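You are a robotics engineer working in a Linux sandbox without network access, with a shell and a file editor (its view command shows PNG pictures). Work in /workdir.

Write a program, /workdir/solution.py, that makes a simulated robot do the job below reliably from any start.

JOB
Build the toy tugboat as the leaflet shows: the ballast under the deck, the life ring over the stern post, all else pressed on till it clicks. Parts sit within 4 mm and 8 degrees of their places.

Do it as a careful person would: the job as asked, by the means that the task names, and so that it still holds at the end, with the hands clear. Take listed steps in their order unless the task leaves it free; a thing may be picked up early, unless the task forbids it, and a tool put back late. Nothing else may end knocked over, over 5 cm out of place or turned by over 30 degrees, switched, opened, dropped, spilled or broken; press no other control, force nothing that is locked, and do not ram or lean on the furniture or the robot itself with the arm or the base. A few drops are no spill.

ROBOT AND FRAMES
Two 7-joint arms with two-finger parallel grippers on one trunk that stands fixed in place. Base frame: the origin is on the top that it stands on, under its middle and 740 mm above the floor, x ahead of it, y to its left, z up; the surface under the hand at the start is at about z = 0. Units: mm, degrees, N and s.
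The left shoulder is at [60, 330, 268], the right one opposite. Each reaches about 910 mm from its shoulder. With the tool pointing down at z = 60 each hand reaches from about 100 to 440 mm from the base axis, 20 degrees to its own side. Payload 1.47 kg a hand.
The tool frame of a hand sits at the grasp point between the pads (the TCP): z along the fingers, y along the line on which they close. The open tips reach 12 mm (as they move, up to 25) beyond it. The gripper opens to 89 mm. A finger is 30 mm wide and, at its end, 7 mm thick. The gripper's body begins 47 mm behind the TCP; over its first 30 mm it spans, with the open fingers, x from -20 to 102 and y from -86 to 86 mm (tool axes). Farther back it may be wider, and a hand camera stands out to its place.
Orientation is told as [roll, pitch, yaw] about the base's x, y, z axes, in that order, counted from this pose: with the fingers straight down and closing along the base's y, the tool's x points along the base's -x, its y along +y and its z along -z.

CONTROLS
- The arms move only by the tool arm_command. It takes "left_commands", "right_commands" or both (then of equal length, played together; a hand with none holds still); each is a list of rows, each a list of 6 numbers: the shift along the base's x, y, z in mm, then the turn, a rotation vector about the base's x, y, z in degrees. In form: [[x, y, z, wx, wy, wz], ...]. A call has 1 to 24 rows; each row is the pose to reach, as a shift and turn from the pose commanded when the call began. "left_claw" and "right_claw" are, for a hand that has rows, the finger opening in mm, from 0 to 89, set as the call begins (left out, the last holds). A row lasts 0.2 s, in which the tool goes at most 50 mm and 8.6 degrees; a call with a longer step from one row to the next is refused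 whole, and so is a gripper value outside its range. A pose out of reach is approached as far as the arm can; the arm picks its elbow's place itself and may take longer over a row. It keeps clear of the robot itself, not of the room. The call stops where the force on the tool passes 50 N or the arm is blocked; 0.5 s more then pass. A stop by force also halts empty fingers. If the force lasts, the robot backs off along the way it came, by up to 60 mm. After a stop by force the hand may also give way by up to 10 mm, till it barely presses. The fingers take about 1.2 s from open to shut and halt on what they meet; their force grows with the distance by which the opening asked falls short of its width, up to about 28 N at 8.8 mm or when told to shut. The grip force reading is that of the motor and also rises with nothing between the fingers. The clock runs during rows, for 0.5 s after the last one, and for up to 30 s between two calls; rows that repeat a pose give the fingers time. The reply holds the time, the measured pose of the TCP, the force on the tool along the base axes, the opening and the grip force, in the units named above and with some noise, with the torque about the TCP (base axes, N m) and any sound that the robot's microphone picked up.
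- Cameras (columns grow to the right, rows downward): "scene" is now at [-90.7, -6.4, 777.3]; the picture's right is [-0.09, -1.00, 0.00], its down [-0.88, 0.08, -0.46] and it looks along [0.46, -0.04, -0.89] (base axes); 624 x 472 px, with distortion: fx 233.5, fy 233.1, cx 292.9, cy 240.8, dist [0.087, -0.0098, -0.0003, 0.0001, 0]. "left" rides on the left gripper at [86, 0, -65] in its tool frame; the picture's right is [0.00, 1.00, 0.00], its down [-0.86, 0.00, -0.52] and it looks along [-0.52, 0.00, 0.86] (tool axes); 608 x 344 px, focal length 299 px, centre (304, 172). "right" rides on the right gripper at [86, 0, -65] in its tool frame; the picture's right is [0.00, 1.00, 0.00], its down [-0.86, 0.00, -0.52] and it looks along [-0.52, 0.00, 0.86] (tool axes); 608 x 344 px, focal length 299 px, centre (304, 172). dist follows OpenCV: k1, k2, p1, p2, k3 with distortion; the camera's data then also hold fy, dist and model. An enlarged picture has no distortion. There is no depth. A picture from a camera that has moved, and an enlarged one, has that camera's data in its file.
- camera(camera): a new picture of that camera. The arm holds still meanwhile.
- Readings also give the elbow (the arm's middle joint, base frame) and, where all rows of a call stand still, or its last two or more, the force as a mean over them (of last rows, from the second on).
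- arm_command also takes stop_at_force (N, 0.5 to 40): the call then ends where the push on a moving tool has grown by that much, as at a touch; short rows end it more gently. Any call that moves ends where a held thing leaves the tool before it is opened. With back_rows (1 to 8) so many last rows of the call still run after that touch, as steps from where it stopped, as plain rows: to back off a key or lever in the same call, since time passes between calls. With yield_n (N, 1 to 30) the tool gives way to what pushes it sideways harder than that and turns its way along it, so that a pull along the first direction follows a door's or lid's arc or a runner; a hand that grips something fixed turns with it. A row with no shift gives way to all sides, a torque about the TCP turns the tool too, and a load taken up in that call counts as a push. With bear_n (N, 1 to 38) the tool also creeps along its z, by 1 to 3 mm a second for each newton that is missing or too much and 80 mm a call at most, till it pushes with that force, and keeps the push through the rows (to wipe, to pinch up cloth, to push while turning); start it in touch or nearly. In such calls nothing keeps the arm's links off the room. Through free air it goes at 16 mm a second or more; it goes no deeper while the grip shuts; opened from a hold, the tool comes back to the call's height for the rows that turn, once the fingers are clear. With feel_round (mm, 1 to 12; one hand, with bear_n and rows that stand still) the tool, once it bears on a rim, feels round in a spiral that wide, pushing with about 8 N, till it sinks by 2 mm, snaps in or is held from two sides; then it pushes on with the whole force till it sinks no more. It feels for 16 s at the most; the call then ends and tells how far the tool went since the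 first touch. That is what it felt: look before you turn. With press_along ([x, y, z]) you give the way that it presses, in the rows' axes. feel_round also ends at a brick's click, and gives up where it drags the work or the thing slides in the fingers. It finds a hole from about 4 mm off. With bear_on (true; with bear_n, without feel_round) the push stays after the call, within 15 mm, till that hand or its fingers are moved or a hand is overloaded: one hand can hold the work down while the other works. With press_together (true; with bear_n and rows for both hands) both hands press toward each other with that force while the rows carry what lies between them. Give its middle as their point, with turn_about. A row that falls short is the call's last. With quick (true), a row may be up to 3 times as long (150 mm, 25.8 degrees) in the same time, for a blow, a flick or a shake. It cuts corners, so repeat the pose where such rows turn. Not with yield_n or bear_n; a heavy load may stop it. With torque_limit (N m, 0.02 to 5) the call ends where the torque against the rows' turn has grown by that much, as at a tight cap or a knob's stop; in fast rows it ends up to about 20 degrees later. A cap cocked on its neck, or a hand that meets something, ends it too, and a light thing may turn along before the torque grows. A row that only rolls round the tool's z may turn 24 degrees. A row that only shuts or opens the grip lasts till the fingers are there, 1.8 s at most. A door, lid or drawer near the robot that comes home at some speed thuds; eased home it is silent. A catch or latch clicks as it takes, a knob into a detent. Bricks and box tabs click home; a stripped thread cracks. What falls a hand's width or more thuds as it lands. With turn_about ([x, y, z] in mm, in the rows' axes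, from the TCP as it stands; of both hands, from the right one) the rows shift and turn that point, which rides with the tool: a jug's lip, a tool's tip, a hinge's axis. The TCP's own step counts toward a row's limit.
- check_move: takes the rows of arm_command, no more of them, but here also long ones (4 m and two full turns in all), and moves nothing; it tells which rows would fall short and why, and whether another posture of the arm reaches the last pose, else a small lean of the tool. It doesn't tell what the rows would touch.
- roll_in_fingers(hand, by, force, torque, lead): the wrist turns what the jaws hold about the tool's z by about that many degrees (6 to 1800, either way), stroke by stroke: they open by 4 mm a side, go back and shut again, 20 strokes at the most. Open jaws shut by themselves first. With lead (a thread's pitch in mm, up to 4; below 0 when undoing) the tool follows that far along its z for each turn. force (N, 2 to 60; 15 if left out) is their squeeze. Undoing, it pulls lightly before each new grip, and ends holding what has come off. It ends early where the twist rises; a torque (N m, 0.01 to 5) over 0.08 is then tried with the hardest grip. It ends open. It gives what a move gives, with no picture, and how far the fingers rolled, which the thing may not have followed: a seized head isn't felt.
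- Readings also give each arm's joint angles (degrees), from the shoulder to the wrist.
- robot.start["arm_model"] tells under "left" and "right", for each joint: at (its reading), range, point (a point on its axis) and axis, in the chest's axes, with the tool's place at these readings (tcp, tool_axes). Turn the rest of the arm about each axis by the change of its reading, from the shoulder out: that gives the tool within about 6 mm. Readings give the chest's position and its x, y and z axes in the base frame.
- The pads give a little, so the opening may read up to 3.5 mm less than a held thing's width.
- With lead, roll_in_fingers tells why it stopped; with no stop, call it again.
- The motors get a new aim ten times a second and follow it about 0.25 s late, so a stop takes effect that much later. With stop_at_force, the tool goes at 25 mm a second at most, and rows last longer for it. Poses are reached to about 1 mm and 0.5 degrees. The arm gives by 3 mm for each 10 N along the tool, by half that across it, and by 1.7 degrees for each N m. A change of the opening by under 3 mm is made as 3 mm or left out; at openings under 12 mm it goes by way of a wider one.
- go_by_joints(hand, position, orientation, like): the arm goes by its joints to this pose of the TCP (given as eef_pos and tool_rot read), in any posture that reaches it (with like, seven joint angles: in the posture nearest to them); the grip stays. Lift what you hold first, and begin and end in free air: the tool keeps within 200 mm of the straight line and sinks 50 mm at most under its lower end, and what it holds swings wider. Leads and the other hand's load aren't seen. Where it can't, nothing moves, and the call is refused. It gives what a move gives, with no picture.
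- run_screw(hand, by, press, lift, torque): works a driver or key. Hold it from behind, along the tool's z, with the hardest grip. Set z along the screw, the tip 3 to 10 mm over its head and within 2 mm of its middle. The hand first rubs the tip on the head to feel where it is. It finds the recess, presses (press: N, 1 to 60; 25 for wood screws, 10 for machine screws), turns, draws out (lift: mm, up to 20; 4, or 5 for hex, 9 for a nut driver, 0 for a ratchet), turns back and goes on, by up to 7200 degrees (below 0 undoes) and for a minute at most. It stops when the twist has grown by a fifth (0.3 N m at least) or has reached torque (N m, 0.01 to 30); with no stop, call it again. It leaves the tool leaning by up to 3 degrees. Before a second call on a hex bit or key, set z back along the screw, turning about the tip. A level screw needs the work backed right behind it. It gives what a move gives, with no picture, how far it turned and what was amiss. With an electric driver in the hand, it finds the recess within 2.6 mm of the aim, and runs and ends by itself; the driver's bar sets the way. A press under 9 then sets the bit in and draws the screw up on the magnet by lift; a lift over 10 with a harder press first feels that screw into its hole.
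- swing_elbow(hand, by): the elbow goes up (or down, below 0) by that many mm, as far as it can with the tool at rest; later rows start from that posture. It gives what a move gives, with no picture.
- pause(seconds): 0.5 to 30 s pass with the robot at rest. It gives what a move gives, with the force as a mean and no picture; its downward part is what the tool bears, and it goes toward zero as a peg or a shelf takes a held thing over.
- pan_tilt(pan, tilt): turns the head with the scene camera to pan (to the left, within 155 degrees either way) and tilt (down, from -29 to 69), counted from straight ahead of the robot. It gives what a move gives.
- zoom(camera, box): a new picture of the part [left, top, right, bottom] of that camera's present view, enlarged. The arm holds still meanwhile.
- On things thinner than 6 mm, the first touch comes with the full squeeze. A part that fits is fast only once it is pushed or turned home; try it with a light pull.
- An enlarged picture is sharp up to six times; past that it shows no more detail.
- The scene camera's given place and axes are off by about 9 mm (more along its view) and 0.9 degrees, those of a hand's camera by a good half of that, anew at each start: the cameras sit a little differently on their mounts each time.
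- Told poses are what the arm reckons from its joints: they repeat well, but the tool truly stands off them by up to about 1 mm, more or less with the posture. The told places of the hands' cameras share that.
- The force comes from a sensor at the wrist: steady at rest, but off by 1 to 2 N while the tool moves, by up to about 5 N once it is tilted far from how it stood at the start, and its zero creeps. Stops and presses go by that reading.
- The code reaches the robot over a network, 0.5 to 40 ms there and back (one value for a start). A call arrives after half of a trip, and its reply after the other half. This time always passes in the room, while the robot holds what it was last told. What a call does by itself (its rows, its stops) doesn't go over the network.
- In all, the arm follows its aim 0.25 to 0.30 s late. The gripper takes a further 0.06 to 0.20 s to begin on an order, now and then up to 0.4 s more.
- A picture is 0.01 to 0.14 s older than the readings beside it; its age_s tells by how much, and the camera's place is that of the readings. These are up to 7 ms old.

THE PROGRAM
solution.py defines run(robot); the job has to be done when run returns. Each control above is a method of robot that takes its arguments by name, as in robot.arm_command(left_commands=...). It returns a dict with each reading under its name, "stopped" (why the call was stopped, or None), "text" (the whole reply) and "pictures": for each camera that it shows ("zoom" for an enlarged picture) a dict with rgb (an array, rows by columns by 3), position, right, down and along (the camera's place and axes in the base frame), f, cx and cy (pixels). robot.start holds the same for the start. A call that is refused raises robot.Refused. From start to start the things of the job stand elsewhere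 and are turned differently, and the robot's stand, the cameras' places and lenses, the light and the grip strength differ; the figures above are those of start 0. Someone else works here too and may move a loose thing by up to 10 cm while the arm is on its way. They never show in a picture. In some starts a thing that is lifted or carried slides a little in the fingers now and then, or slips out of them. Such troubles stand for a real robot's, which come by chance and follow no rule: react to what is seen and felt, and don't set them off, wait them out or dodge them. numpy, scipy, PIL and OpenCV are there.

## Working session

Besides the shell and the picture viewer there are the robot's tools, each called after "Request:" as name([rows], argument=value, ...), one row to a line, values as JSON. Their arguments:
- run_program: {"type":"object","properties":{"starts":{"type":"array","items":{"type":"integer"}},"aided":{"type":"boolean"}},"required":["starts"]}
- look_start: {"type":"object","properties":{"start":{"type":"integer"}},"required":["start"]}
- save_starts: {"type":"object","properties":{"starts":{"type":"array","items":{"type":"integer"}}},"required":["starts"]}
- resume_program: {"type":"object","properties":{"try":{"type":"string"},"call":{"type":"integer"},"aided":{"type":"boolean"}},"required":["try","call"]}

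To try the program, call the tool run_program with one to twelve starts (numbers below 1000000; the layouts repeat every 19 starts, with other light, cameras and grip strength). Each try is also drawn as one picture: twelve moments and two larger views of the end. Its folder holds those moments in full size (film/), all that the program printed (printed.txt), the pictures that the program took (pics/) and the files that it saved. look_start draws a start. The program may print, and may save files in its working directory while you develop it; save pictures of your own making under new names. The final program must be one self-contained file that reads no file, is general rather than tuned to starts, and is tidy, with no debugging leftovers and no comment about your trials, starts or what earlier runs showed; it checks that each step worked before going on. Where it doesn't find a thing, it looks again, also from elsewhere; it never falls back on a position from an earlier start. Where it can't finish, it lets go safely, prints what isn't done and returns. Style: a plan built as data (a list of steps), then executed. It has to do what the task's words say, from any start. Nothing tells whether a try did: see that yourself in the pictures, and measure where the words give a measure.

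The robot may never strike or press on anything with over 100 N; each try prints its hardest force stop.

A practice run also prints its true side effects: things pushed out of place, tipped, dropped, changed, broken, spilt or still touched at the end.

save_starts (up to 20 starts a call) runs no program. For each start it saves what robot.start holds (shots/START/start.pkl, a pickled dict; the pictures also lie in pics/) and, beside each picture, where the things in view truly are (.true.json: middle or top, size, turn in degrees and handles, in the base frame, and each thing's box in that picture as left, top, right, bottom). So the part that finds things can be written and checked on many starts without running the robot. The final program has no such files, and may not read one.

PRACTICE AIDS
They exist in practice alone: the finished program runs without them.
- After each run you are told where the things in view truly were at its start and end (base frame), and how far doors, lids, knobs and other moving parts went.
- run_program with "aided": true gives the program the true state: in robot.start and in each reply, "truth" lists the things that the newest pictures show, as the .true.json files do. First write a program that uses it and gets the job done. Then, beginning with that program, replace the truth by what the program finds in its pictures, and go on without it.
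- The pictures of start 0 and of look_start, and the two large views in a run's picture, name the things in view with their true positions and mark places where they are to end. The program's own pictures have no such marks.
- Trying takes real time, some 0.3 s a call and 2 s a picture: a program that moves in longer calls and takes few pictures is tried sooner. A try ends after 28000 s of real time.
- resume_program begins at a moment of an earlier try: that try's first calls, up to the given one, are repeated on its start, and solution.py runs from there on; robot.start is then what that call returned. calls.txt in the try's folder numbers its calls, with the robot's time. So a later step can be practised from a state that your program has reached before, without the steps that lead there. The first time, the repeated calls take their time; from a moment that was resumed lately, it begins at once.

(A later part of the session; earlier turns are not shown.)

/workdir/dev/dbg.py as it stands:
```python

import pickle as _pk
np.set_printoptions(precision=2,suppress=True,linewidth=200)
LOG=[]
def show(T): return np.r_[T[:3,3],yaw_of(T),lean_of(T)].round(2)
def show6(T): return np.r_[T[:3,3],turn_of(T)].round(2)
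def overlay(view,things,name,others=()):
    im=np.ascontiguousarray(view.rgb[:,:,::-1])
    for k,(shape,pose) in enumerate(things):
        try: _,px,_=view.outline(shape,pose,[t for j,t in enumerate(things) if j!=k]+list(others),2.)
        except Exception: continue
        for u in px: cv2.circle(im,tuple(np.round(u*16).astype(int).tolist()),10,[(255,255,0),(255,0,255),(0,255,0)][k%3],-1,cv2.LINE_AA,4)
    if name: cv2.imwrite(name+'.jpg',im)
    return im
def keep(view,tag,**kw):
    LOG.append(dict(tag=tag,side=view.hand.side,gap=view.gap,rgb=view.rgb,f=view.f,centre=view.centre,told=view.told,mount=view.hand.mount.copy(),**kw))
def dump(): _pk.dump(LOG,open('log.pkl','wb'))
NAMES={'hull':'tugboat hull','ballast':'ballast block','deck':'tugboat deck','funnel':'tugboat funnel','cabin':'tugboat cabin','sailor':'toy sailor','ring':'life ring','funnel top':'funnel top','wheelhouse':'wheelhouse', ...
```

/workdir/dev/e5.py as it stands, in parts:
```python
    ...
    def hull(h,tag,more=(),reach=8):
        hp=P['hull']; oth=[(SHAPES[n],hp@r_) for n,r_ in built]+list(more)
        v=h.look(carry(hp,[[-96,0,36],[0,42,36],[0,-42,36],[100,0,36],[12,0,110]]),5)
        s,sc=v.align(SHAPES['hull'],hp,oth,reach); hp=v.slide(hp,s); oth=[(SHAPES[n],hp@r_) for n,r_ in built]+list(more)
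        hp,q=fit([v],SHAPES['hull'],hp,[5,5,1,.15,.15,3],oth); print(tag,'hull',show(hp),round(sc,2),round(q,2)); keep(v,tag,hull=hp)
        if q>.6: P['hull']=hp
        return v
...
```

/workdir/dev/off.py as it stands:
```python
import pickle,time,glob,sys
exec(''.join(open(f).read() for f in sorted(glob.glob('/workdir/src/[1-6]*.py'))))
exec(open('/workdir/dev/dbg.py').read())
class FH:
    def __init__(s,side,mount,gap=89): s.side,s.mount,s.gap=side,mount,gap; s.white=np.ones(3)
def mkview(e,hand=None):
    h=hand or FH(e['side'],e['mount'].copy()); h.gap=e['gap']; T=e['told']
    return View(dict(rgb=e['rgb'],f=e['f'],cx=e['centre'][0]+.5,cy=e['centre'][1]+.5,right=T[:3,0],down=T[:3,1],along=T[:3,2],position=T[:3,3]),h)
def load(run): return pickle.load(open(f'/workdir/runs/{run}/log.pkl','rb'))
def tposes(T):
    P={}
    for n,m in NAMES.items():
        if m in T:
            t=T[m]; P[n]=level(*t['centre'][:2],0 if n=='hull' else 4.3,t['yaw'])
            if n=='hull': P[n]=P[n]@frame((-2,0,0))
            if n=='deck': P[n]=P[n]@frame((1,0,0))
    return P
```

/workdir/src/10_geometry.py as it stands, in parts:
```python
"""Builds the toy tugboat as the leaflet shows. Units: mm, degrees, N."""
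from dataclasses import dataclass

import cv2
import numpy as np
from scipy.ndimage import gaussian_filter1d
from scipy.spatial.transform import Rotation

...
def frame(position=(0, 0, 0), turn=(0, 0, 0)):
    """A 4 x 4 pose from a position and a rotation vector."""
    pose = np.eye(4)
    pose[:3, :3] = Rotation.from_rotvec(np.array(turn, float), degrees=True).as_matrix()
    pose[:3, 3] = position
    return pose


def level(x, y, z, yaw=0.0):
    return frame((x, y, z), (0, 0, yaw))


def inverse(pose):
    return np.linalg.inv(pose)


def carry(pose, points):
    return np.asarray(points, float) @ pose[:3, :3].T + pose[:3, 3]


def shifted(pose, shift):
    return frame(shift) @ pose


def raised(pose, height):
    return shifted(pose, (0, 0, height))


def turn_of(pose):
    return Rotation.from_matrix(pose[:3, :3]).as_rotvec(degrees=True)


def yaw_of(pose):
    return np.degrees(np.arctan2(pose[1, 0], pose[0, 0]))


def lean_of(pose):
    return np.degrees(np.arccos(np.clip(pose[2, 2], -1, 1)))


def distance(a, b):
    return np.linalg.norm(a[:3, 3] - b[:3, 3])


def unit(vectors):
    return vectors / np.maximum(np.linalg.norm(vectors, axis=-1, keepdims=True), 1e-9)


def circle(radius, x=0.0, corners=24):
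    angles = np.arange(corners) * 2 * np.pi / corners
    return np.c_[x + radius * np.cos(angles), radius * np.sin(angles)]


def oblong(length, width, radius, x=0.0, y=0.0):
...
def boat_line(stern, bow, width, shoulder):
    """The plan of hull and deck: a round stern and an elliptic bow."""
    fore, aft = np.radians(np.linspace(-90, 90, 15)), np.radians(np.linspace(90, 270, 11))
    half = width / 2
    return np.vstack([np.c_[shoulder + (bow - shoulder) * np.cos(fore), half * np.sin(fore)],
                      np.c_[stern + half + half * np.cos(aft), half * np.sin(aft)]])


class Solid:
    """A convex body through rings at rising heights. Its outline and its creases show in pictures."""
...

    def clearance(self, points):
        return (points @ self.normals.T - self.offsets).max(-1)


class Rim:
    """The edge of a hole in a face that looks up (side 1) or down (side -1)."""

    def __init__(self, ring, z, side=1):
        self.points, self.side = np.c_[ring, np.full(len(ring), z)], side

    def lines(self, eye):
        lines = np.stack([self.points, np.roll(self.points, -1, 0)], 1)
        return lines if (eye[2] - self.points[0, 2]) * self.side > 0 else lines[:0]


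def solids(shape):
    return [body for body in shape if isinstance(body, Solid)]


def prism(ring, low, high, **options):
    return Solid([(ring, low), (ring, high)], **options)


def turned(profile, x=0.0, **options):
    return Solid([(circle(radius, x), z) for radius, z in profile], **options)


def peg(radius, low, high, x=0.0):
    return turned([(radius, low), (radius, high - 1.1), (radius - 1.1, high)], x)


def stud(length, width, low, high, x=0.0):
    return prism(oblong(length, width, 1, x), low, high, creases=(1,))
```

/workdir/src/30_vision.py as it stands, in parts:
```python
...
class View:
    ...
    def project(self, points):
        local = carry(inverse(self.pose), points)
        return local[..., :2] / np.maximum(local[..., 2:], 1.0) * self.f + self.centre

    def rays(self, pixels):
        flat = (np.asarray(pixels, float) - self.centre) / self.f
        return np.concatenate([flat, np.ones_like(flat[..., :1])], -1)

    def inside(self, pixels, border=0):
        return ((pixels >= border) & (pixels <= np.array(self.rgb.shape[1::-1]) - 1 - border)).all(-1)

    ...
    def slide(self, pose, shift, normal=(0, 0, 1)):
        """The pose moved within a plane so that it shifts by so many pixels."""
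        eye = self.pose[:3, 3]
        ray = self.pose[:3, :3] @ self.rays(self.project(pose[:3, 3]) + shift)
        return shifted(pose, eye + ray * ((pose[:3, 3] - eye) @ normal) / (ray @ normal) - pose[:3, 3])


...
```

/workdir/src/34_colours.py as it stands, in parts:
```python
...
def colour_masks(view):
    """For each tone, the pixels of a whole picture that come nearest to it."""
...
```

View /workdir/pics/a.png

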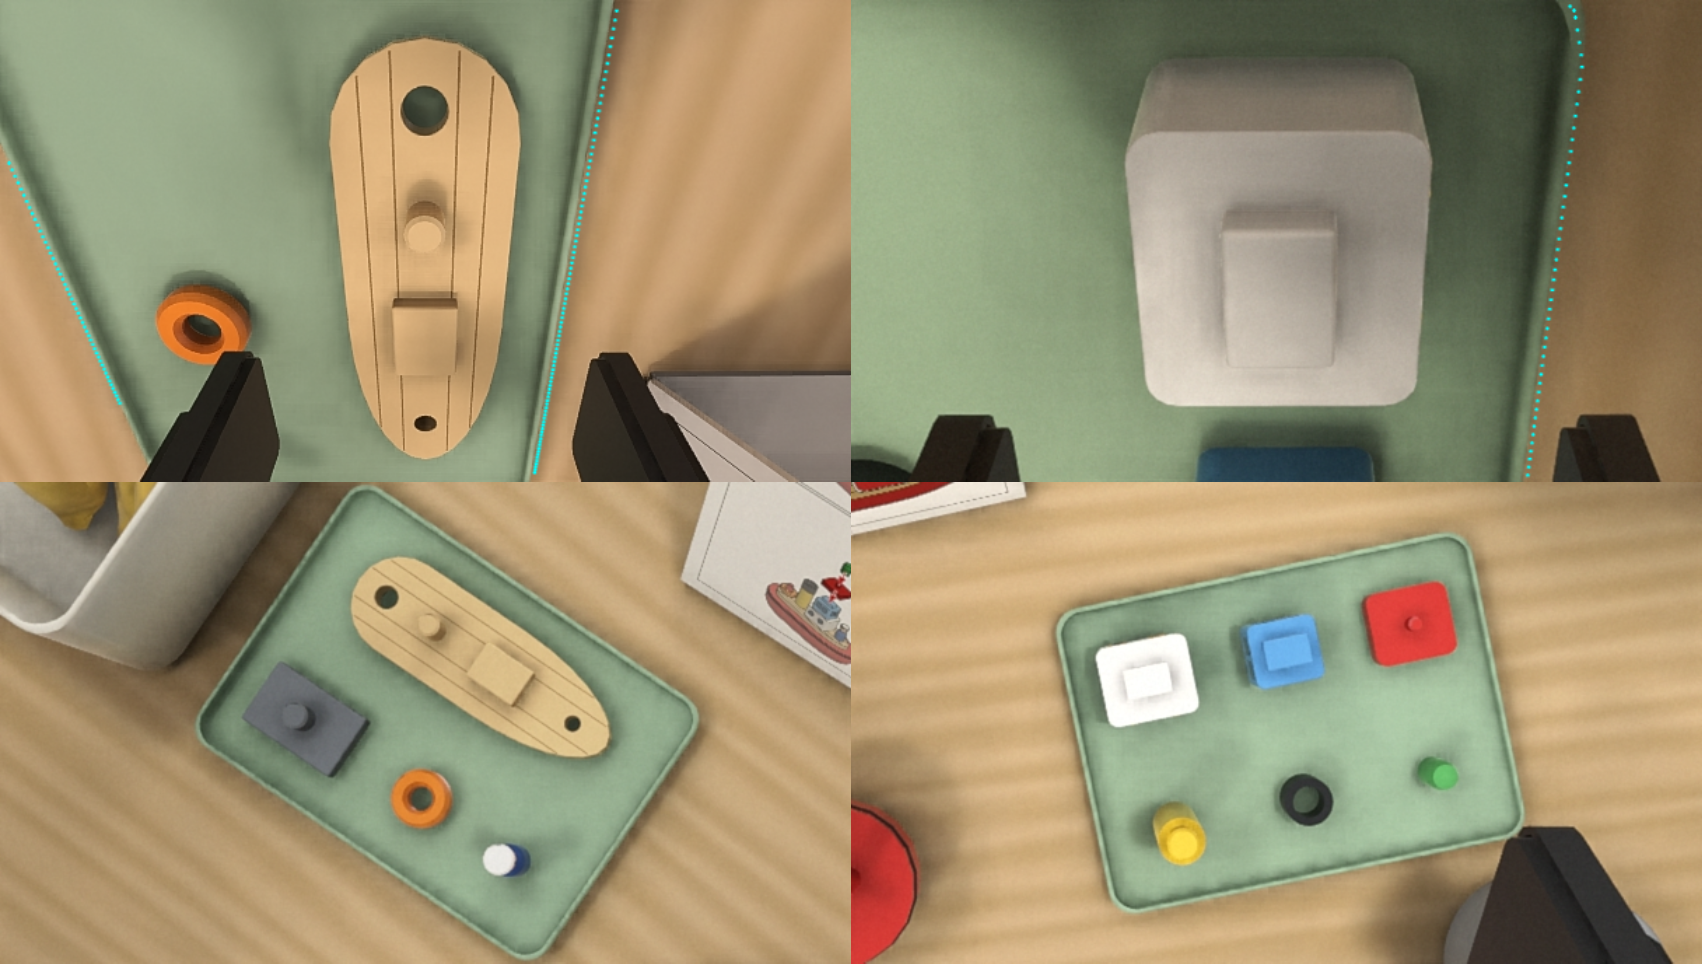

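```bash
cd /workdir && mkdir -p old/src_v2 && cp src/* old/src_v2/ && python3 - <<'E'
import re
s=open('src/10_geometry.py').read()
s=s.replace('''from dataclasses import dataclass
''','''from dataclasses import dataclass
from functools import cached_property
''')
s=s.replace('''
    def clearance(self, points):
        return (points @ self.normals.T - self.offsets).max(-1)
''','')
s=s.replace('''    """The edge of a hole in a face that looks up (side 1) or down (side -1)."""

    def __init__(self, ring, z, side=1):
        self.points, self.side = np.c_[ring, np.full(len(ring), z)], side
''','''    """The edge of a hole in a face that looks up (side 1) or down (side -1). A hollow has a floor."""

    def __init__(self, ring, z, side=1, floor=None):
        self.points, self.side, self.floor = np.c_[ring, np.full(len(ring), z)], side, floor
''')
s=s.replace('''def carry(pose, points):
    return np.asarray(points, float) @ pose[:3, :3].T + pose[:3, 3]
''','''def carry(pose, points):
    """Points moved by a pose, or by each of many."""
    points = np.asarray(points, float) @ np.swapaxes(pose[..., :3, :3], -1, -2)
    return points + (pose[:3, 3] if pose.ndim == 2 else pose[:, None, :3, 3])
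''')
s=s.replace('''def unit(vectors):''','''def angle_between(a, b):
    return np.linalg.norm(turn_of(inverse(a) @ b))


def grid(*axes):
    return np.stack(np.meshgrid(*axes, indexing="ij"), -1).reshape(-1, len(axes)).astype(float)


def unit(vectors):''')
open('src/10_geometry.py','w').write(s)
E
cat > src/20_toy.py <<'E'

# ---------------------------------------------------------------- the toy
# A thing's frame lies in the middle of its foot, x toward the bow. The hull's lies under its well.

ONE_WAY, TWO_WAYS, ANY_WAY = (0,), (0, 180), tuple(range(0, 360, 15))
UPRIGHT, ON_END, ON_SIDE, UPSIDE_DOWN = (0, 0, 0), (0, 90, 0), (90, 0, 0), (180, 0, 0)
TRAY_FLOOR = 4.3


@dataclass(frozen=True)
class Grip:
    """An upright strip of a part, from `low` to `high`, on which the pads may close at these yaws."""
    width: float
    low: float
    high: float
    yaws: tuple = ANY_WAY
    x: float = 0.0


@dataclass(frozen=True, eq=False)
class Thing:
    name: str
    shape: list
    tones: tuple
    same_at: tuple = ONE_WAY     # the yaws at which it is the same
    rests: tuple = (UPRIGHT,)    # the turns in which it can lie
    grips: tuple = ()
    seat: tuple = (0, 0, 0)      # its place on the hull
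    entry: float = 0.0           # how high above its seat it meets what guides it there
    clicks: bool = True

    @cached_property
    def points(self):
        return np.vstack([body.points for body in solids(self.shape)])

    @cached_property
    def height(self):
        return self.points[:, 2].max()

    @cached_property
    def middle(self):
        return np.array([0, 0, self.height / 2])

    @cached_property
    def lyings(self):
        """Its poses at rest over the origin, but for those that only repeat another."""
        poses = []
        for rest in self.rests:
            lying = frame(turn=rest) @ frame(-self.middle)
            lying = raised(lying, -carry(lying, self.points)[:, 2].min())
            on_axis = rest in (UPRIGHT, UPSIDE_DOWN)
            span = 360 // len(self.same_at) if on_axis else 360
            poses += [level(0, 0, 0, yaw) @ lying for yaw in range(0, span, 15)]
        return poses


TRAY = Thing("tray", [prism(oblong(230, 170, 13), 0, 11, creases=(1,)),
                      Rim(oblong(223, 163, 10), 11, floor=TRAY_FLOOR)], ("mint",), TWO_WAYS)
HULL = Thing("hull", [prism(boat_line(-96, 100, 84, 11), 33, 35.7, creases=(1,), outlined=False),
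                      prism(boat_line(-94, 98, 82, 11), 0, 33, outlined=False),
                      Rim(oblong(60, 40, 0.05), 35.7, floor=16), peg(6, 35.7, 66, -64), peg(3.9, 35.7, 58, 58)],
             ("red",))
BALLAST = Thing("ballast", [Solid([(oblong(56, 36, 0.5), 0), (oblong(58, 38, 1.5), 1), (oblong(58, 38, 1.5), 7.5),
                                   (oblong(56, 36, 0.5), 8.5)]), peg(7, 8.5, 18.5)],
                ("grey",), TWO_WAYS, (UPRIGHT, ON_SIDE, UPSIDE_DOWN),
                (Grip(14, 10, 17.5), Grip(38, 1.2, 7.5, TWO_WAYS)), (0, 0, 16), 20, clicks=False)
DECK = Thing("deck", [prism(boat_line(-82, 80, 54, 9), 0, 8.3, creases=(1,)), Rim(circle(6.6, -64), 8.3),
                      Rim(circle(4.5, 58), 8.3), peg(5.9, 8.3, 20, -32), stud(29.6, 21.6, 8.3, 14, 12)],
             ("wood", "pale"), ONE_WAY, (UPRIGHT,), (Grip(54, 1, 8.3, TWO_WAYS, -12),), (0, 0, 36.2), 30)
FUNNEL = Thing("funnel", [turned([(12, 0), (12, 42.2)]), peg(8, 42.2, 49)],
               ("yellow",), ANY_WAY, (UPRIGHT, ON_END, UPSIDE_DOWN), (Grip(24, 4, 42),), (-32, 0, 45), 12)
CABIN = Thing("cabin", [prism(oblong(48, 42, 4.6), 0, 26, creases=(1,)), stud(23.8, 15.7, 26, 32)],
              ("white",), TWO_WAYS, (UPRIGHT, ON_END, ON_SIDE, UPSIDE_DOWN),
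              (Grip(42, 6, 26, TWO_WAYS), Grip(48, 6, 26, (90, 270))), (12, 0, 45), 6)
SAILOR = Thing("sailor", [turned([(9, 0), (9, 16.8), (5, 22)]), turned([(5, 22), (7, 26), (7, 31)], outlined=False),
                          turned([(7.4, 31), (8.3, 33.3), (7.3, 36)], creases=(2,))],
               ("navy", "white"), ANY_WAY, (UPRIGHT, ON_END), (Grip(18, 4, 16.8),), (58, 0, 45), 13)
RING = Thing("life ring", [turned([(13.8, 0), (16, 2.2), (16, 7.4), (13.8, 9.6)])],
             ("orange",), ANY_WAY, (UPRIGHT,), (Grip(31, 1.2, 7.4),), (-64, 0, 45), 21, clicks=False)
FUNNEL_TOP = Thing("funnel top", [turned([(13, 0), (13, 14)], creases=(1,)), Rim(circle(8.4), 14)],
                   ("black",), ANY_WAY, (UPRIGHT, ON_END), (Grip(25.4, 2, 14),), (-32, 0, 87), 7)
WHEELHOUSE = Thing("wheelhouse", [prism(oblong(36, 34, 3.8), 0, 24, creases=(1,)), stud(24, 15.9, 24, 30)],
                   ("blue",), TWO_WAYS, (UPRIGHT, ON_END, ON_SIDE, UPSIDE_DOWN),
                   (Grip(34, 6, 24, TWO_WAYS), Grip(36, 6, 24, (90, 270))), (12, 0, 71), 6)
ROOF = Thing("roof", [prism(oblong(44, 40, 6), 0, 9.5, creases=(1,)), peg(3.9, 9.5, 18)],
             ("red",), TWO_WAYS, (UPRIGHT, ON_END, ON_SIDE),
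             (Grip(40, 1.5, 9.5, TWO_WAYS), Grip(44, 1.5, 9.5, (90, 270))), (12, 0, 95), 6)
LAMP = Thing("lamp", [turned([(8, 0), (8, 15.5), (6.6, 20)], creases=(2,))],
             ("green",), ANY_WAY, (UPRIGHT, ON_END, UPSIDE_DOWN), (Grip(16, 3, 15.5),), (12, 0, 105), 8)
PARTS = (BALLAST, DECK, FUNNEL, CABIN, SAILOR, RING, FUNNEL_TOP, WHEELHOUSE, ROOF, LAMP)
E
cat >> src/34_colours.py <<'E'


def morph(mask, operation, radius):
    size = 2 * max(1, round(radius)) + 1
    return cv2.morphologyEx(mask.astype(np.uint8), operation, cv2.getStructuringElement(cv2.MORPH_ELLIPSE, (size, size))) > 0


def patches(mask, least):
    """The outlines of a mask's patches that cover at least so many pixels."""
    outlines, _ = cv2.findContours(mask.astype(np.uint8), cv2.RETR_EXTERNAL, cv2.CHAIN_APPROX_SIMPLE)
    return [outline for outline in map(cv2.convexHull, outlines) if cv2.contourArea(outline) >= least]


def centre_of(outline):
    moments = cv2.moments(outline)
    return np.array([moments["m10"], moments["m01"]]) / max(moments["m00"], 1e-6)


class Sight:
    """A whole picture sorted by colour. Its ground is the table with the trays and the hull."""

    def __init__(self, view):
        self.view, self.masks = view, colour_masks(view)
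        ground = morph(self.masks["wood"] | self.masks["mint"] | self.masks["red"], cv2.MORPH_CLOSE, 2)
        _, labels, stats, _ = cv2.connectedComponentsWithStats(ground.astype(np.uint8))
        self.ground = ground & (stats[labels, cv2.CC_STAT_AREA] > ground.size / 10)
        self.scale = view.f / view.pose[2, 3]

    def filled(self, outlines):
        mask = np.zeros(self.ground.shape, np.uint8)
        for outline in outlines:
            cv2.fillConvexPoly(mask, outline, 1)
        return mask > 0

    def mask_of(self, thing):
        mask = np.any([self.masks[tone] for tone in thing.tones], 0)
        if thing is DECK:
            trays = self.filled(patches(self.mask_of(TRAY), 6000 * self.scale ** 2))
            return morph(mask & trays, cv2.MORPH_OPEN, 6 * self.scale)
        if len(thing.tones) > 1:
            mask = morph(mask, cv2.MORPH_CLOSE, 7 * self.scale)
        return morph(mask, cv2.MORPH_OPEN, 1)

    def sightings(self, thing, floor):
        """Poses in which a thing would cover a patch of its colour on the ground, with scores; the best first."""
        view, found = self.view, []
        for patch in patches(self.mask_of(thing), 0.3 * np.prod(np.ptp(thing.points, axis=0)[1:]) * self.scale ** 2):
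            inner = morph(self.filled([patch]), cv2.MORPH_DILATE, 2)
            around = morph(inner, cv2.MORPH_DILATE, 7 * self.scale) & ~inner
            setting = self.ground[around].mean() if around.any() else 0
            if setting < 0.5:
                continue
            patch, centre = patch.astype(np.float32), centre_of(patch)
            place = view.point_at(centre, thing.height / 2)
            for lying in thing.lyings:
                pose = shifted(lying, (*place[:2], floor(place)))
                cover = cv2.convexHull(view.project(carry(pose, thing.points)).astype(np.float32))
                shift = centre - centre_of(cover)
                common, _ = cv2.intersectConvexConvex(cover + shift.astype(np.float32), patch)
                overlap = common / (cv2.contourArea(cover) + cv2.contourArea(patch) - common)
                if overlap > 0.45:
                    found.append((overlap * min(1.0, setting + 0.2), view.slide(pose, shift)))
        return sorted(found, key=lambda sighting: -sighting[0])
E
python3 - <<'E'
s=open('/workdir/src/30_vision.py').read()
s=s.replace('''    def inside(self, pixels''','''    def point_at(self, pixel, height):
        eye, ray = self.pose[:3, 3], self.pose[:3, :3] @ self.rays(pixel)
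        return eye + ray * (height - eye[2]) / min(ray[2], -0.05)

    def inside(self, pixels''')
open('/workdir/src/30_vision.py','w').write(s)
E
cat >> dev/dbg.py <<'E'
THING={'hull':HULL,'ballast':BALLAST,'deck':DECK,'funnel':FUNNEL,'cabin':CABIN,'sailor':SAILOR,'ring':RING,'funnel top':FUNNEL_TOP,'wheelhouse':WHEELHOUSE,'roof':ROOF,'lamp':LAMP}
E
cat > dev/s2.py <<'E'
exec(open('/workdir/dev/off.py').read())
for run in sorted(glob.glob('/workdir/runs/012_*')):
    L=load(run.split('/')[-1]); T=L[-1]['truth']; P=tposes(T); t=time.time()
    S=[Sight(mkview(e)) for e in L[:-1]]; t1=time.time()-t; o=''
    for n,th in THING.items():
        F=sorted([f for s in S for f in s.sightings(th,lambda p:0 if n=='hull' else 4.3)],key=lambda f:-f[0])
        if not F: o+=f' {n}:NONE'; continue
        sc,p=F[0]; far=[f[0] for f in F if distance(f[1],P[n])>45]
        dy=(yaw_of(p)-yaw_of(P[n])+180/len(th.same_at))%(360/len(th.same_at))-180/len(th.same_at)
        o+=f' {n[:4]}:{sc:.2f}/{max(far+[0]):.1f},{distance(p,P[n]):.0f}'+(f'y{dy:.0f}' if abs(dy)>10 else '')+('L' if lean_of(p)>5 else '')
    print(run[-2:],o,round(t1,1),round(time.time()-t,1))
E
python3 dev/s2.py
```

```text
19  hull:0.90/0.0,6 ball:0.90/0.6,5 deck:0.84/0.0,6 funn:0.79/0.8,3 cabi:0.94/0.5,3 sail:0.79/0.0,3 ring:0.84/0.0,2 funn:0.83/0.5,16L whee:0.91/0.0,23L roof:0.85/0.5,5 lamp:0.73/0.0,1 2.3 3.1
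20  hull:0.92/0.0,3 ball:0.88/0.0,3 deck:0.96/0.0,2 funn:0.82/0.8,23L cabi:0.97/0.5,32L sail:0.77/0.0,2 ring:0.78/0.0,5 funn:0.84/0.0,15L whee:0.95/0.0,6 roof:0.85/0.0,4 lamp:0.77/0.0,4 2.0 2.8
21  hull:0.89/0.0,15 ball:0.93/0.0,3 deck:0.95/0.0,3 funn:0.84/0.8,6 cabi:0.92/0.5,6 sail:0.77/0.6,33L ring:0.83/0.0,4 funn:0.88/0.3,17L whee:0.93/0.0,18L roof:0.90/0.6,27y-83L lamp:0.70/0.0,8 2.0 2.8
23  hull:0.90/0.0,8 ball:0.90/0.0,2 deck:0.88/0.0,4 funn:0.81/0.8,7 cabi:0.92/0.5,8 sail:0.76/0.0,9 ring:0.79/0.0,9 funn:0.85/0.5,16L whee:0.92/0.0,9 roof:0.87/0.5,9 lamp:0.71/0.0,7 2.0 2.9
24  hull:0.95/0.4,5 ball:0.92/0.0,6 deck:0.91/0.0,7 funn:0.86/0.8,18 cabi:0.98/0.4,33L sail:0.81/0.6,3 ring:0.84/0.0,6 funn:0.89/0.0,17L whee:0.96/0.0,18L roof:0.91/0.6,7 lamp:0.80/0.0,9 2.0 2.9
29  hull:0.96/0.0,5 ball:0.88/0.0,7 deck:0.98/0.0,7 funn:0.75/0.7,9 cabi:0.90/0.5,33L sail:0.72/0.5,7 ring:0.75/0.0,7 funn:0.83/0.6,20L whee:0.93/0.0,20L roof:0.83/0.6,6 lamp:0.69/0.0,8 2.1 3.0
32  hull:0.89/0.0,8 ball:0.89/0.0,5 deck:0.96/0.0,12 funn:0.77/0.7,10 cabi:0.96/0.5,7 sail:0.73/0.4,11 ring:0.74/0.0,9 funn:0.85/0.0,13L whee:0.93/0.0,5 roof:0.83/0.0,7 lamp:0.73/0.0,13 1.9 2.8
33  hull:0.94/0.0,12 ball:0.87/0.4,2 deck:0.97/0.0,2 funn:0.79/0.8,5 cabi:0.89/0.5,32L sail:0.75/0.6,15 ring:0.75/0.0,15 funn:0.83/0.4,14L whee:0.93/0.0,19y-82L roof:0.88/0.6,25y-82L lamp:0.70/0.0,11 1.9 2.8
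34  hull:0.91/0.0,10 ball:0.90/0.0,10 deck:0.88/0.0,9 funn:0.80/0.8,6 cabi:0.94/0.5,26L sail:0.74/0.5,8 ring:0.77/0.0,10 funn:0.88/0.0,16L whee:0.93/0.0,5y-88 roof:0.89/0.0,4 lamp:0.79/0.0,6 2.1 3.2
35  hull:0.92/0.0,5 ball:0.87/0.0,4 deck:0.88/0.0,4 funn:0.78/0.8,5 cabi:0.93/0.5,8 sail:0.77/0.0,7 ring:0.71/0.0,4 funn:0.83/0.0,18L whee:0.95/0.0,25L roof:0.94/0.5,22y-87L lamp:0.74/0.0,6 2.1 3.2
36  hull:0.92/0.0,6 ball:0.87/0.0,4 deck:0.93/0.0,3 funn:0.82/0.8,2 cabi:0.94/0.5,6 sail:0.76/0.5,2 ring:0.77/0.0,3 funn:0.86/0.5,14L whee:0.94/0.0,21L roof:0.95/0.5,22y-87L lamp:0.79/0.0,4 2.1 3.0
37  hull:0.97/0.0,10 ball:0.87/0.0,9 deck:0.94/0.0,10 funn:0.84/0.8,11 cabi:0.95/0.5,32L sail:0.82/0.0,41L ring:0.85/0.0,18 funn:0.86/0.0,15L whee:0.94/0.0,19L roof:0.91/0.7,12 lamp:0.77/0.0,8 2.0 2.8
```

```bash
cd /workdir && python3 - <<'E'
s=open('/workdir/src/34_colours.py').read()
old=s[s.index('    def sightings('):]
new='''    def sightings(self, thing, floor):
        """Poses in which a thing would cover a patch of its colour on the ground, with scores; the best first."""
        view, mask, found = self.view, self.mask_of(thing), []
        for patch in patches(mask, 0.3 * np.prod(np.ptp(thing.points, axis=0)[1:]) * self.scale ** 2):
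            inner = self.filled([patch])
            around = morph(inner, cv2.MORPH_DILATE, 2 + 7 * self.scale) & ~morph(inner, cv2.MORPH_DILATE, 2)
            trust = min(1.0, self.ground[around].mean() + 0.2) * min(1.0, mask[inner].mean() + 0.4)
            if trust < 0.6:
                continue
            patch = cv2.convexHull((patch.reshape(-1, 1, 2) + circle(1, corners=8)).reshape(-1, 2).astype(np.float32))
            centre = centre_of(patch)
            place = view.point_at(centre, thing.height / 2)
            for lying in thing.lyings:
                pose = shifted(lying, (*place[:2], floor(place)))
                cover = cv2.convexHull(view.project(carry(pose, thing.points)).astype(np.float32))
                shift = centre - centre_of(cover)
                common, _ = cv2.intersectConvexConvex(cover + shift.astype(np.float32), patch)
                overlap = common / (cv2.contourArea(cover) + cv2.contourArea(patch) - common)
                score = trust * overlap * (1.0 if lean_of(pose) < 1 else 0.9)
                if score > 0.5:
                    found.append((score, view.slide(pose, shift)))
        return sorted(found, key=lambda sighting: -sighting[0])
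'''
s=s.replace(old,new)
open('/workdir/src/34_colours.py','w').write(s)
E
python3 dev/s2.py
cat > src/36_relief.py <<'E'

# ---------------------------------------------------------------- what stands in the way

TALLEST = 280.0    # the height taken for whatever no picture has shown to be free
MAP_CORNER, MAP_CELLS, CELL = np.array([-210.0, -840.0]), (760, 1120), 1.5


def carve(sights):
    """How high unknown things may stand: space is free where a camera saw through it to the ground."""
    step, levels = 8, np.arange(10.0, TALLEST, 20.0)
    axes = [corner + CELL * step * (np.arange(cells // step) + 0.5) for corner, cells in zip(MAP_CORNER, MAP_CELLS)]
    points = grid(*axes, levels)
    taken = np.ones(len(points), bool)
    for sight in sights:
        clear = morph(sight.ground, cv2.MORPH_CLOSE, 28 * sight.scale)
        pixels = sight.view.project(points)
        seen = np.flatnonzero(sight.view.inside(pixels))
        columns, rows = pixels[seen].round().astype(int).T
        taken[seen[clear[rows, columns]]] = False
    heights = (taken.reshape(len(axes[0]), len(axes[1]), -1) * (levels + 10)).max(2)
    return np.kron(heights, np.ones((step, step))).astype(np.float32)


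class Relief:
    """Heights over the table: as they are, and spread sideways by 10 and by 30 mm."""

    def __init__(self, unknown, things):
        self.exact = unknown.copy()
        for thing, pose in things:
            for body in thing.shape:
                self.paint(body, carry(pose, body.points))
        self.spread = cv2.dilate(self.exact, cv2.getStructuringElement(cv2.MORPH_ELLIPSE, (15, 15)))
        self.wide = cv2.dilate(self.spread, cv2.getStructuringElement(cv2.MORPH_ELLIPSE, (27, 27)))

    def paint(self, body, points):
        cells = (points[:, :2] - MAP_CORNER) / CELL
        low = np.clip(cells.min(0).astype(int), 0, MAP_CELLS)
        high = np.clip(cells.max(0).astype(int) + 1, 0, MAP_CELLS)
        window = self.exact[low[0]:high[0], low[1]:high[1]]
        planes = ConvexHull(cells).equations
        middles = grid(*(np.arange(a, b) + 0.5 for a, b in zip(low, high)))
        covered = (middles @ planes[:, :2].T + planes[:, 2] <= 0).all(1).reshape(window.shape)
        top = points[:, 2].max()
        if isinstance(body, Solid):
            window[covered] = np.maximum(window[covered], top)
        elif body.floor is not None:
            window[covered & (window <= top + 0.5)] = body.floor

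    @staticmethod
    def under(heights, points):
        cells = np.clip(((points[..., :2] - MAP_CORNER) / CELL).astype(int), 0, np.array(MAP_CELLS) - 1)
        return heights[cells[..., 0], cells[..., 1]]

    def headroom(self, heights, points):
        """By how much each set of points stays above the heights."""
        return (points[..., 2] - self.under(heights, points)).min(-1)
E
sed -i 's/^from scipy.spatial.transform import Rotation/from scipy.spatial import ConvexHull\nfrom scipy.spatial.transform import Rotation/' src/10_geometry.py
cat > dev/s3.py <<'E'
exec(open('/workdir/dev/off.py').read())
ims=[]
for run in (19,21,24,32,34,36):
    L=load(f'012_start{run}'); T=L[-1]['truth']; P=tposes(T)
    S=[Sight(mkview(e)) for e in L[:-1]]; t=time.time(); U=carve(S); t1=time.time()-t
    F=sorted([f for s in S for f in s.sightings(TRAY,lambda p:0)],key=lambda f:-f[0]); tr=[]
    for sc,p in F:
        if all(distance(p,q)>120 for q in tr): tr.append(p); print(run,round(sc,2),show(p))
    print([(T[k]['centre'],T[k]['yaw']) for k in T if 'tray' in k])
    t=time.time(); R=Relief(U,[(TRAY,p) for p in tr]+[(THING[n],P[n]) for n in P]); print(t1,time.time()-t)
    ims.append(cv2.resize(cv2.applyColorMap((np.sqrt(R.exact/280)*255).astype(np.uint8)[::-1,::-1],cv2.COLORMAP_TURBO),None,fx=.55,fy=.55,interpolation=cv2.INTER_AREA))
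cv2.imwrite('/workdir/pics/a.png',np.vstack([np.hstack(ims[i:i+3]) for i in range(0,len(ims),3)]))
E
python3 dev/s3.py
```

```text
19  hull:0.92/0.0,6 ball:0.89/0.6,5 deck:0.83/0.0,6 funn:0.94/0.8,2 cabi:0.94/0.0,3 sail:0.95/0.0,4 ring:0.97/0.0,5 funn:0.96/0.6,3 whee:0.94/0.0,0 roof:0.97/0.5,5 lamp:0.94/0.0,3 2.2 3.2
20  hull:0.93/0.0,6 ball:0.96/0.0,3 deck:0.90/0.0,3 funn:0.93/0.8,4 cabi:0.88/0.5,9 sail:0.92/0.0,5 ring:0.94/0.0,3 funn:0.97/0.0,2 whee:0.93/0.0,5 roof:0.95/0.0,6 lamp:0.93/0.0,7 1.6 2.4
21  hull:0.90/0.0,15 ball:0.95/0.0,5 deck:0.90/0.0,14 funn:0.95/0.8,6 cabi:0.90/0.5,6 sail:0.93/0.0,5 ring:0.97/0.0,4 funn:0.95/0.0,7 whee:0.92/0.0,8y-83 roof:0.92/0.6,7 lamp:0.93/0.0,10 1.5 2.2
23  hull:0.91/0.0,8 ball:0.92/0.0,3 deck:0.87/0.0,4 funn:0.95/0.8,7 cabi:0.91/0.5,5y84 sail:0.94/0.0,4 ring:0.96/0.0,9 funn:0.97/0.6,9 whee:0.92/0.0,8y84 roof:0.93/0.0,9 lamp:0.95/0.0,8 1.8 2.5
24  hull:0.94/0.0,5 ball:0.93/0.0,6 deck:0.88/0.0,7 funn:0.94/0.9,8 cabi:0.87/0.0,6 sail:0.93/0.5,5 ring:0.97/0.0,6 funn:0.93/0.0,7 whee:0.94/0.0,10 roof:0.97/0.6,11 lamp:0.94/0.0,8 1.2 1.8
29  hull:0.96/0.0,7 ball:0.97/0.0,7 deck:0.93/0.0,10 funn:0.92/0.8,9 cabi:0.93/0.5,5 sail:0.91/0.0,9 ring:0.93/0.0,7 funn:0.96/0.0,9 whee:0.93/0.0,7y-85 roof:0.95/0.6,6 lamp:0.95/0.0,7 1.2 1.8
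32  hull:0.90/0.0,8 ball:0.95/0.0,11 deck:0.93/0.0,6 funn:0.93/0.8,11 cabi:0.90/0.5,6 sail:0.89/0.0,8 ring:0.92/0.0,9 funn:0.97/0.0,12 whee:0.95/0.0,12 roof:0.95/0.0,7 lamp:0.94/0.0,13 1.2 1.8
33  hull:0.94/0.0,12 ball:0.96/0.0,2 deck:0.96/0.0,5 funn:0.95/0.8,5 cabi:0.91/0.5,13 sail:0.93/0.5,1 ring:0.93/0.0,2 funn:0.95/0.0,8 whee:0.92/0.0,11 roof:0.92/0.5,11 lamp:0.94/0.0,11 1.2 1.8
34  hull:0.92/0.0,8 ball:0.92/0.0,10 deck:0.87/0.0,9 funn:0.95/0.8,6 cabi:0.95/0.5,3 sail:0.89/0.0,8 ring:0.95/0.0,10 funn:0.96/0.0,11 whee:0.95/0.0,13y-88 roof:0.97/0.0,2 lamp:0.94/0.0,12 1.2 1.9
35  hull:0.95/0.0,1 ball:0.93/0.0,3 deck:0.88/0.0,4 funn:0.93/0.8,5 cabi:0.91/0.0,5 sail:0.92/0.0,4 ring:0.90/0.0,4 funn:0.96/0.0,5 whee:0.95/0.0,3 roof:0.95/0.5,6 lamp:0.95/0.0,6 1.2 1.9
36  hull:0.95/0.0,4 ball:0.95/0.0,4 deck:0.92/0.0,7 funn:0.95/0.8,3 cabi:0.91/0.5,9 sail:0.91/0.0,7 ring:0.95/0.0,3 funn:0.96/0.5,4 whee:0.95/0.0,2 roof:0.96/0.0,6 lamp:0.93/0.0,6 1.2 1.8
37  hull:0.97/0.0,13 ball:0.95/0.0,9 deck:0.94/0.0,10 funn:0.96/0.9,8 cabi:0.94/0.5,14y85 sail:0.93/0.0,19 ring:0.97/0.0,20 funn:0.96/0.0,9 whee:0.91/0.0,8 roof:0.94/0.6,7 lamp:0.91/0.0,7 1.2 1.9
19 0.98 [ 237.75 -366.69    0.     90.      0.  ]
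19 0.89 [247.66 209.19   0.    90.     0.  ]
[([244.0, 205.0, 6.0], -83.0), ([238.0, -369.0, 6.0], -92.0)]
0.13046669960021973 0.038373708724975586
21 0.96 [241.67 246.76   0.    90.     0.  ]
21 0.9 [ 237.11 -258.29    0.     90.      0.  ]
[([245.0, 245.0, 6.0], -92.0), ([235.0, -264.0, 6.0], -97.0)]
0.12351679801940918 0.03867673873901367
24 0.98 [176.35 -34.19   0.    45.     0.  ]
24 0.95 [586.88 371.7    0.    45.     0.  ]
[([590.0, 377.0, 6.0], -131.0), ([184.0, -28.0, 6.0], -135.0)]
0.12088871002197266 0.04339170455932617
32 0.97 [556.09 350.47   0.    45.     0.  ]
32 0.96 [189.93 -17.48   0.    45.     0.  ]
[([560.0, 345.0, 6.0], -137.0), ([189.0, -23.0, 6.0], -132.0)]
0.12165451049804688 0.042736053466796875
34 0.98 [ 292.27 -143.32    0.     90.      0.  ]
34 0.93 [300.8  447.62   0.    90.     0.  ]
[([292.0, 441.0, 6.0], -85.0), ([293.0, -141.0, 6.0], -92.0)]
0.12095999717712402 0.038567304611206055
36 0.96 [242.58 408.22   0.    90.     0.  ]
36 0.96 [ 216.19 -179.      0.     90.      0.  ]
[([240.0, 410.0, 6.0], -93.0), ([222.0, -177.0, 6.0], -93.0)]
0.12233209609985352 0.039081573486328125
```

View /workdir/pics/a.png

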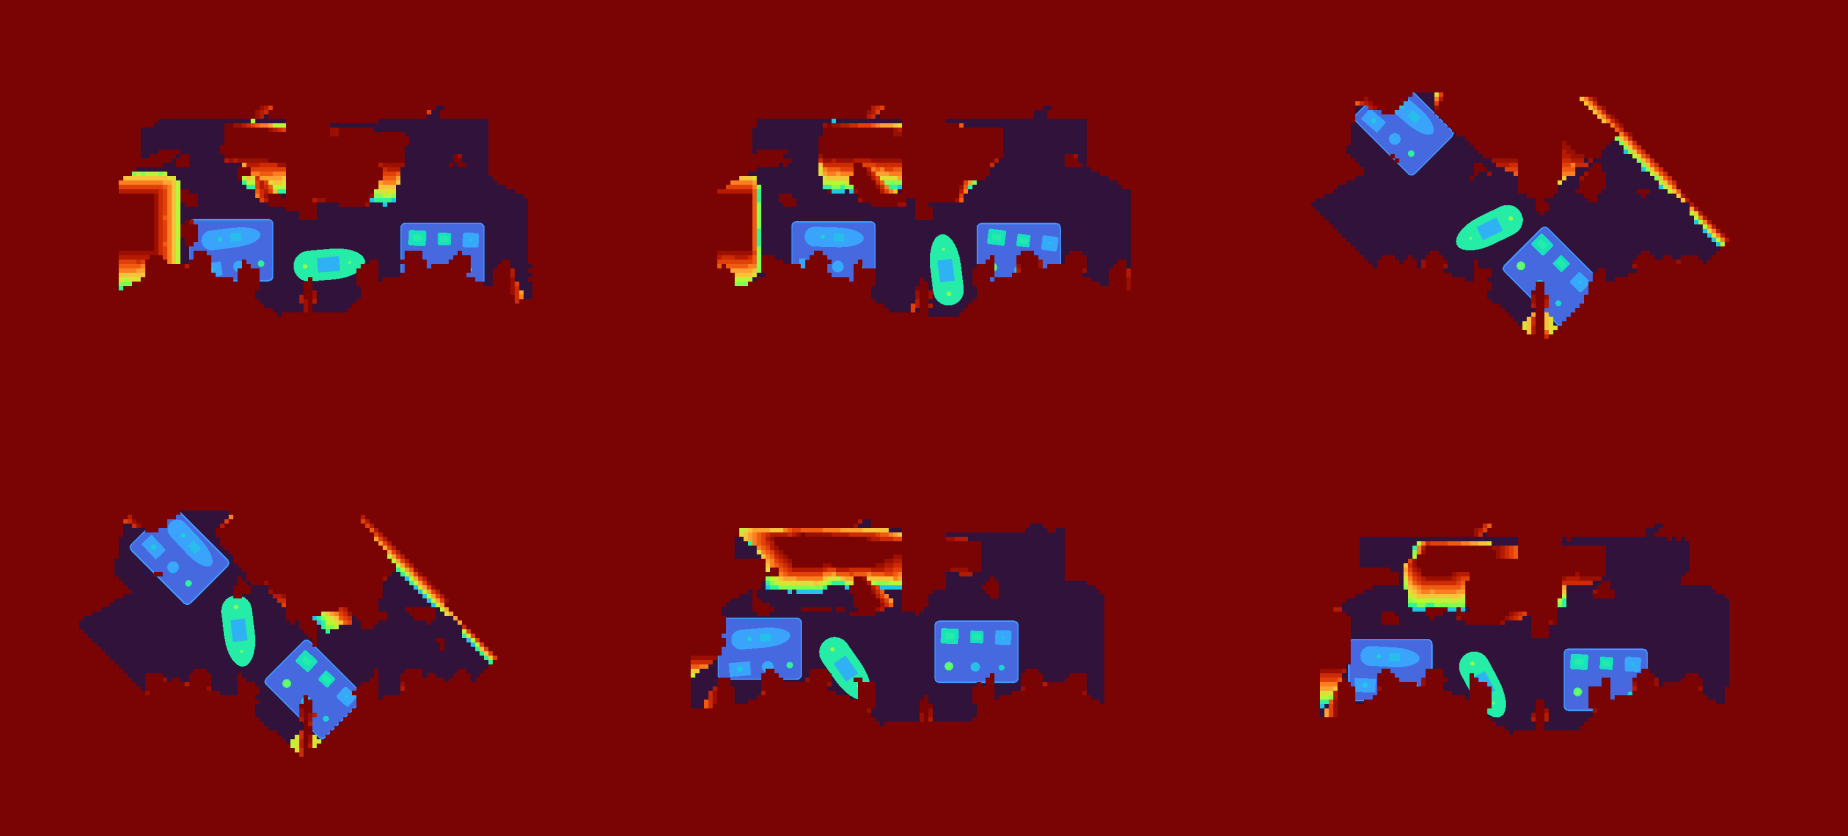

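```bash
cd /workdir && python3 - <<'E'
s=open('/workdir/src/36_relief.py').read()
s=s.replace('''    heights = (taken.reshape(len(axes[0]), len(axes[1]), -1) * (levels + 10)).max(2)
''','''    heights = 20.0 * np.cumprod(taken.reshape(len(axes[0]), len(axes[1]), -1), axis=2).sum(2)
''')
open('/workdir/src/36_relief.py','w').write(s)
E
python3 dev/s3.py >/dev/null
```

```text
(no output)
```

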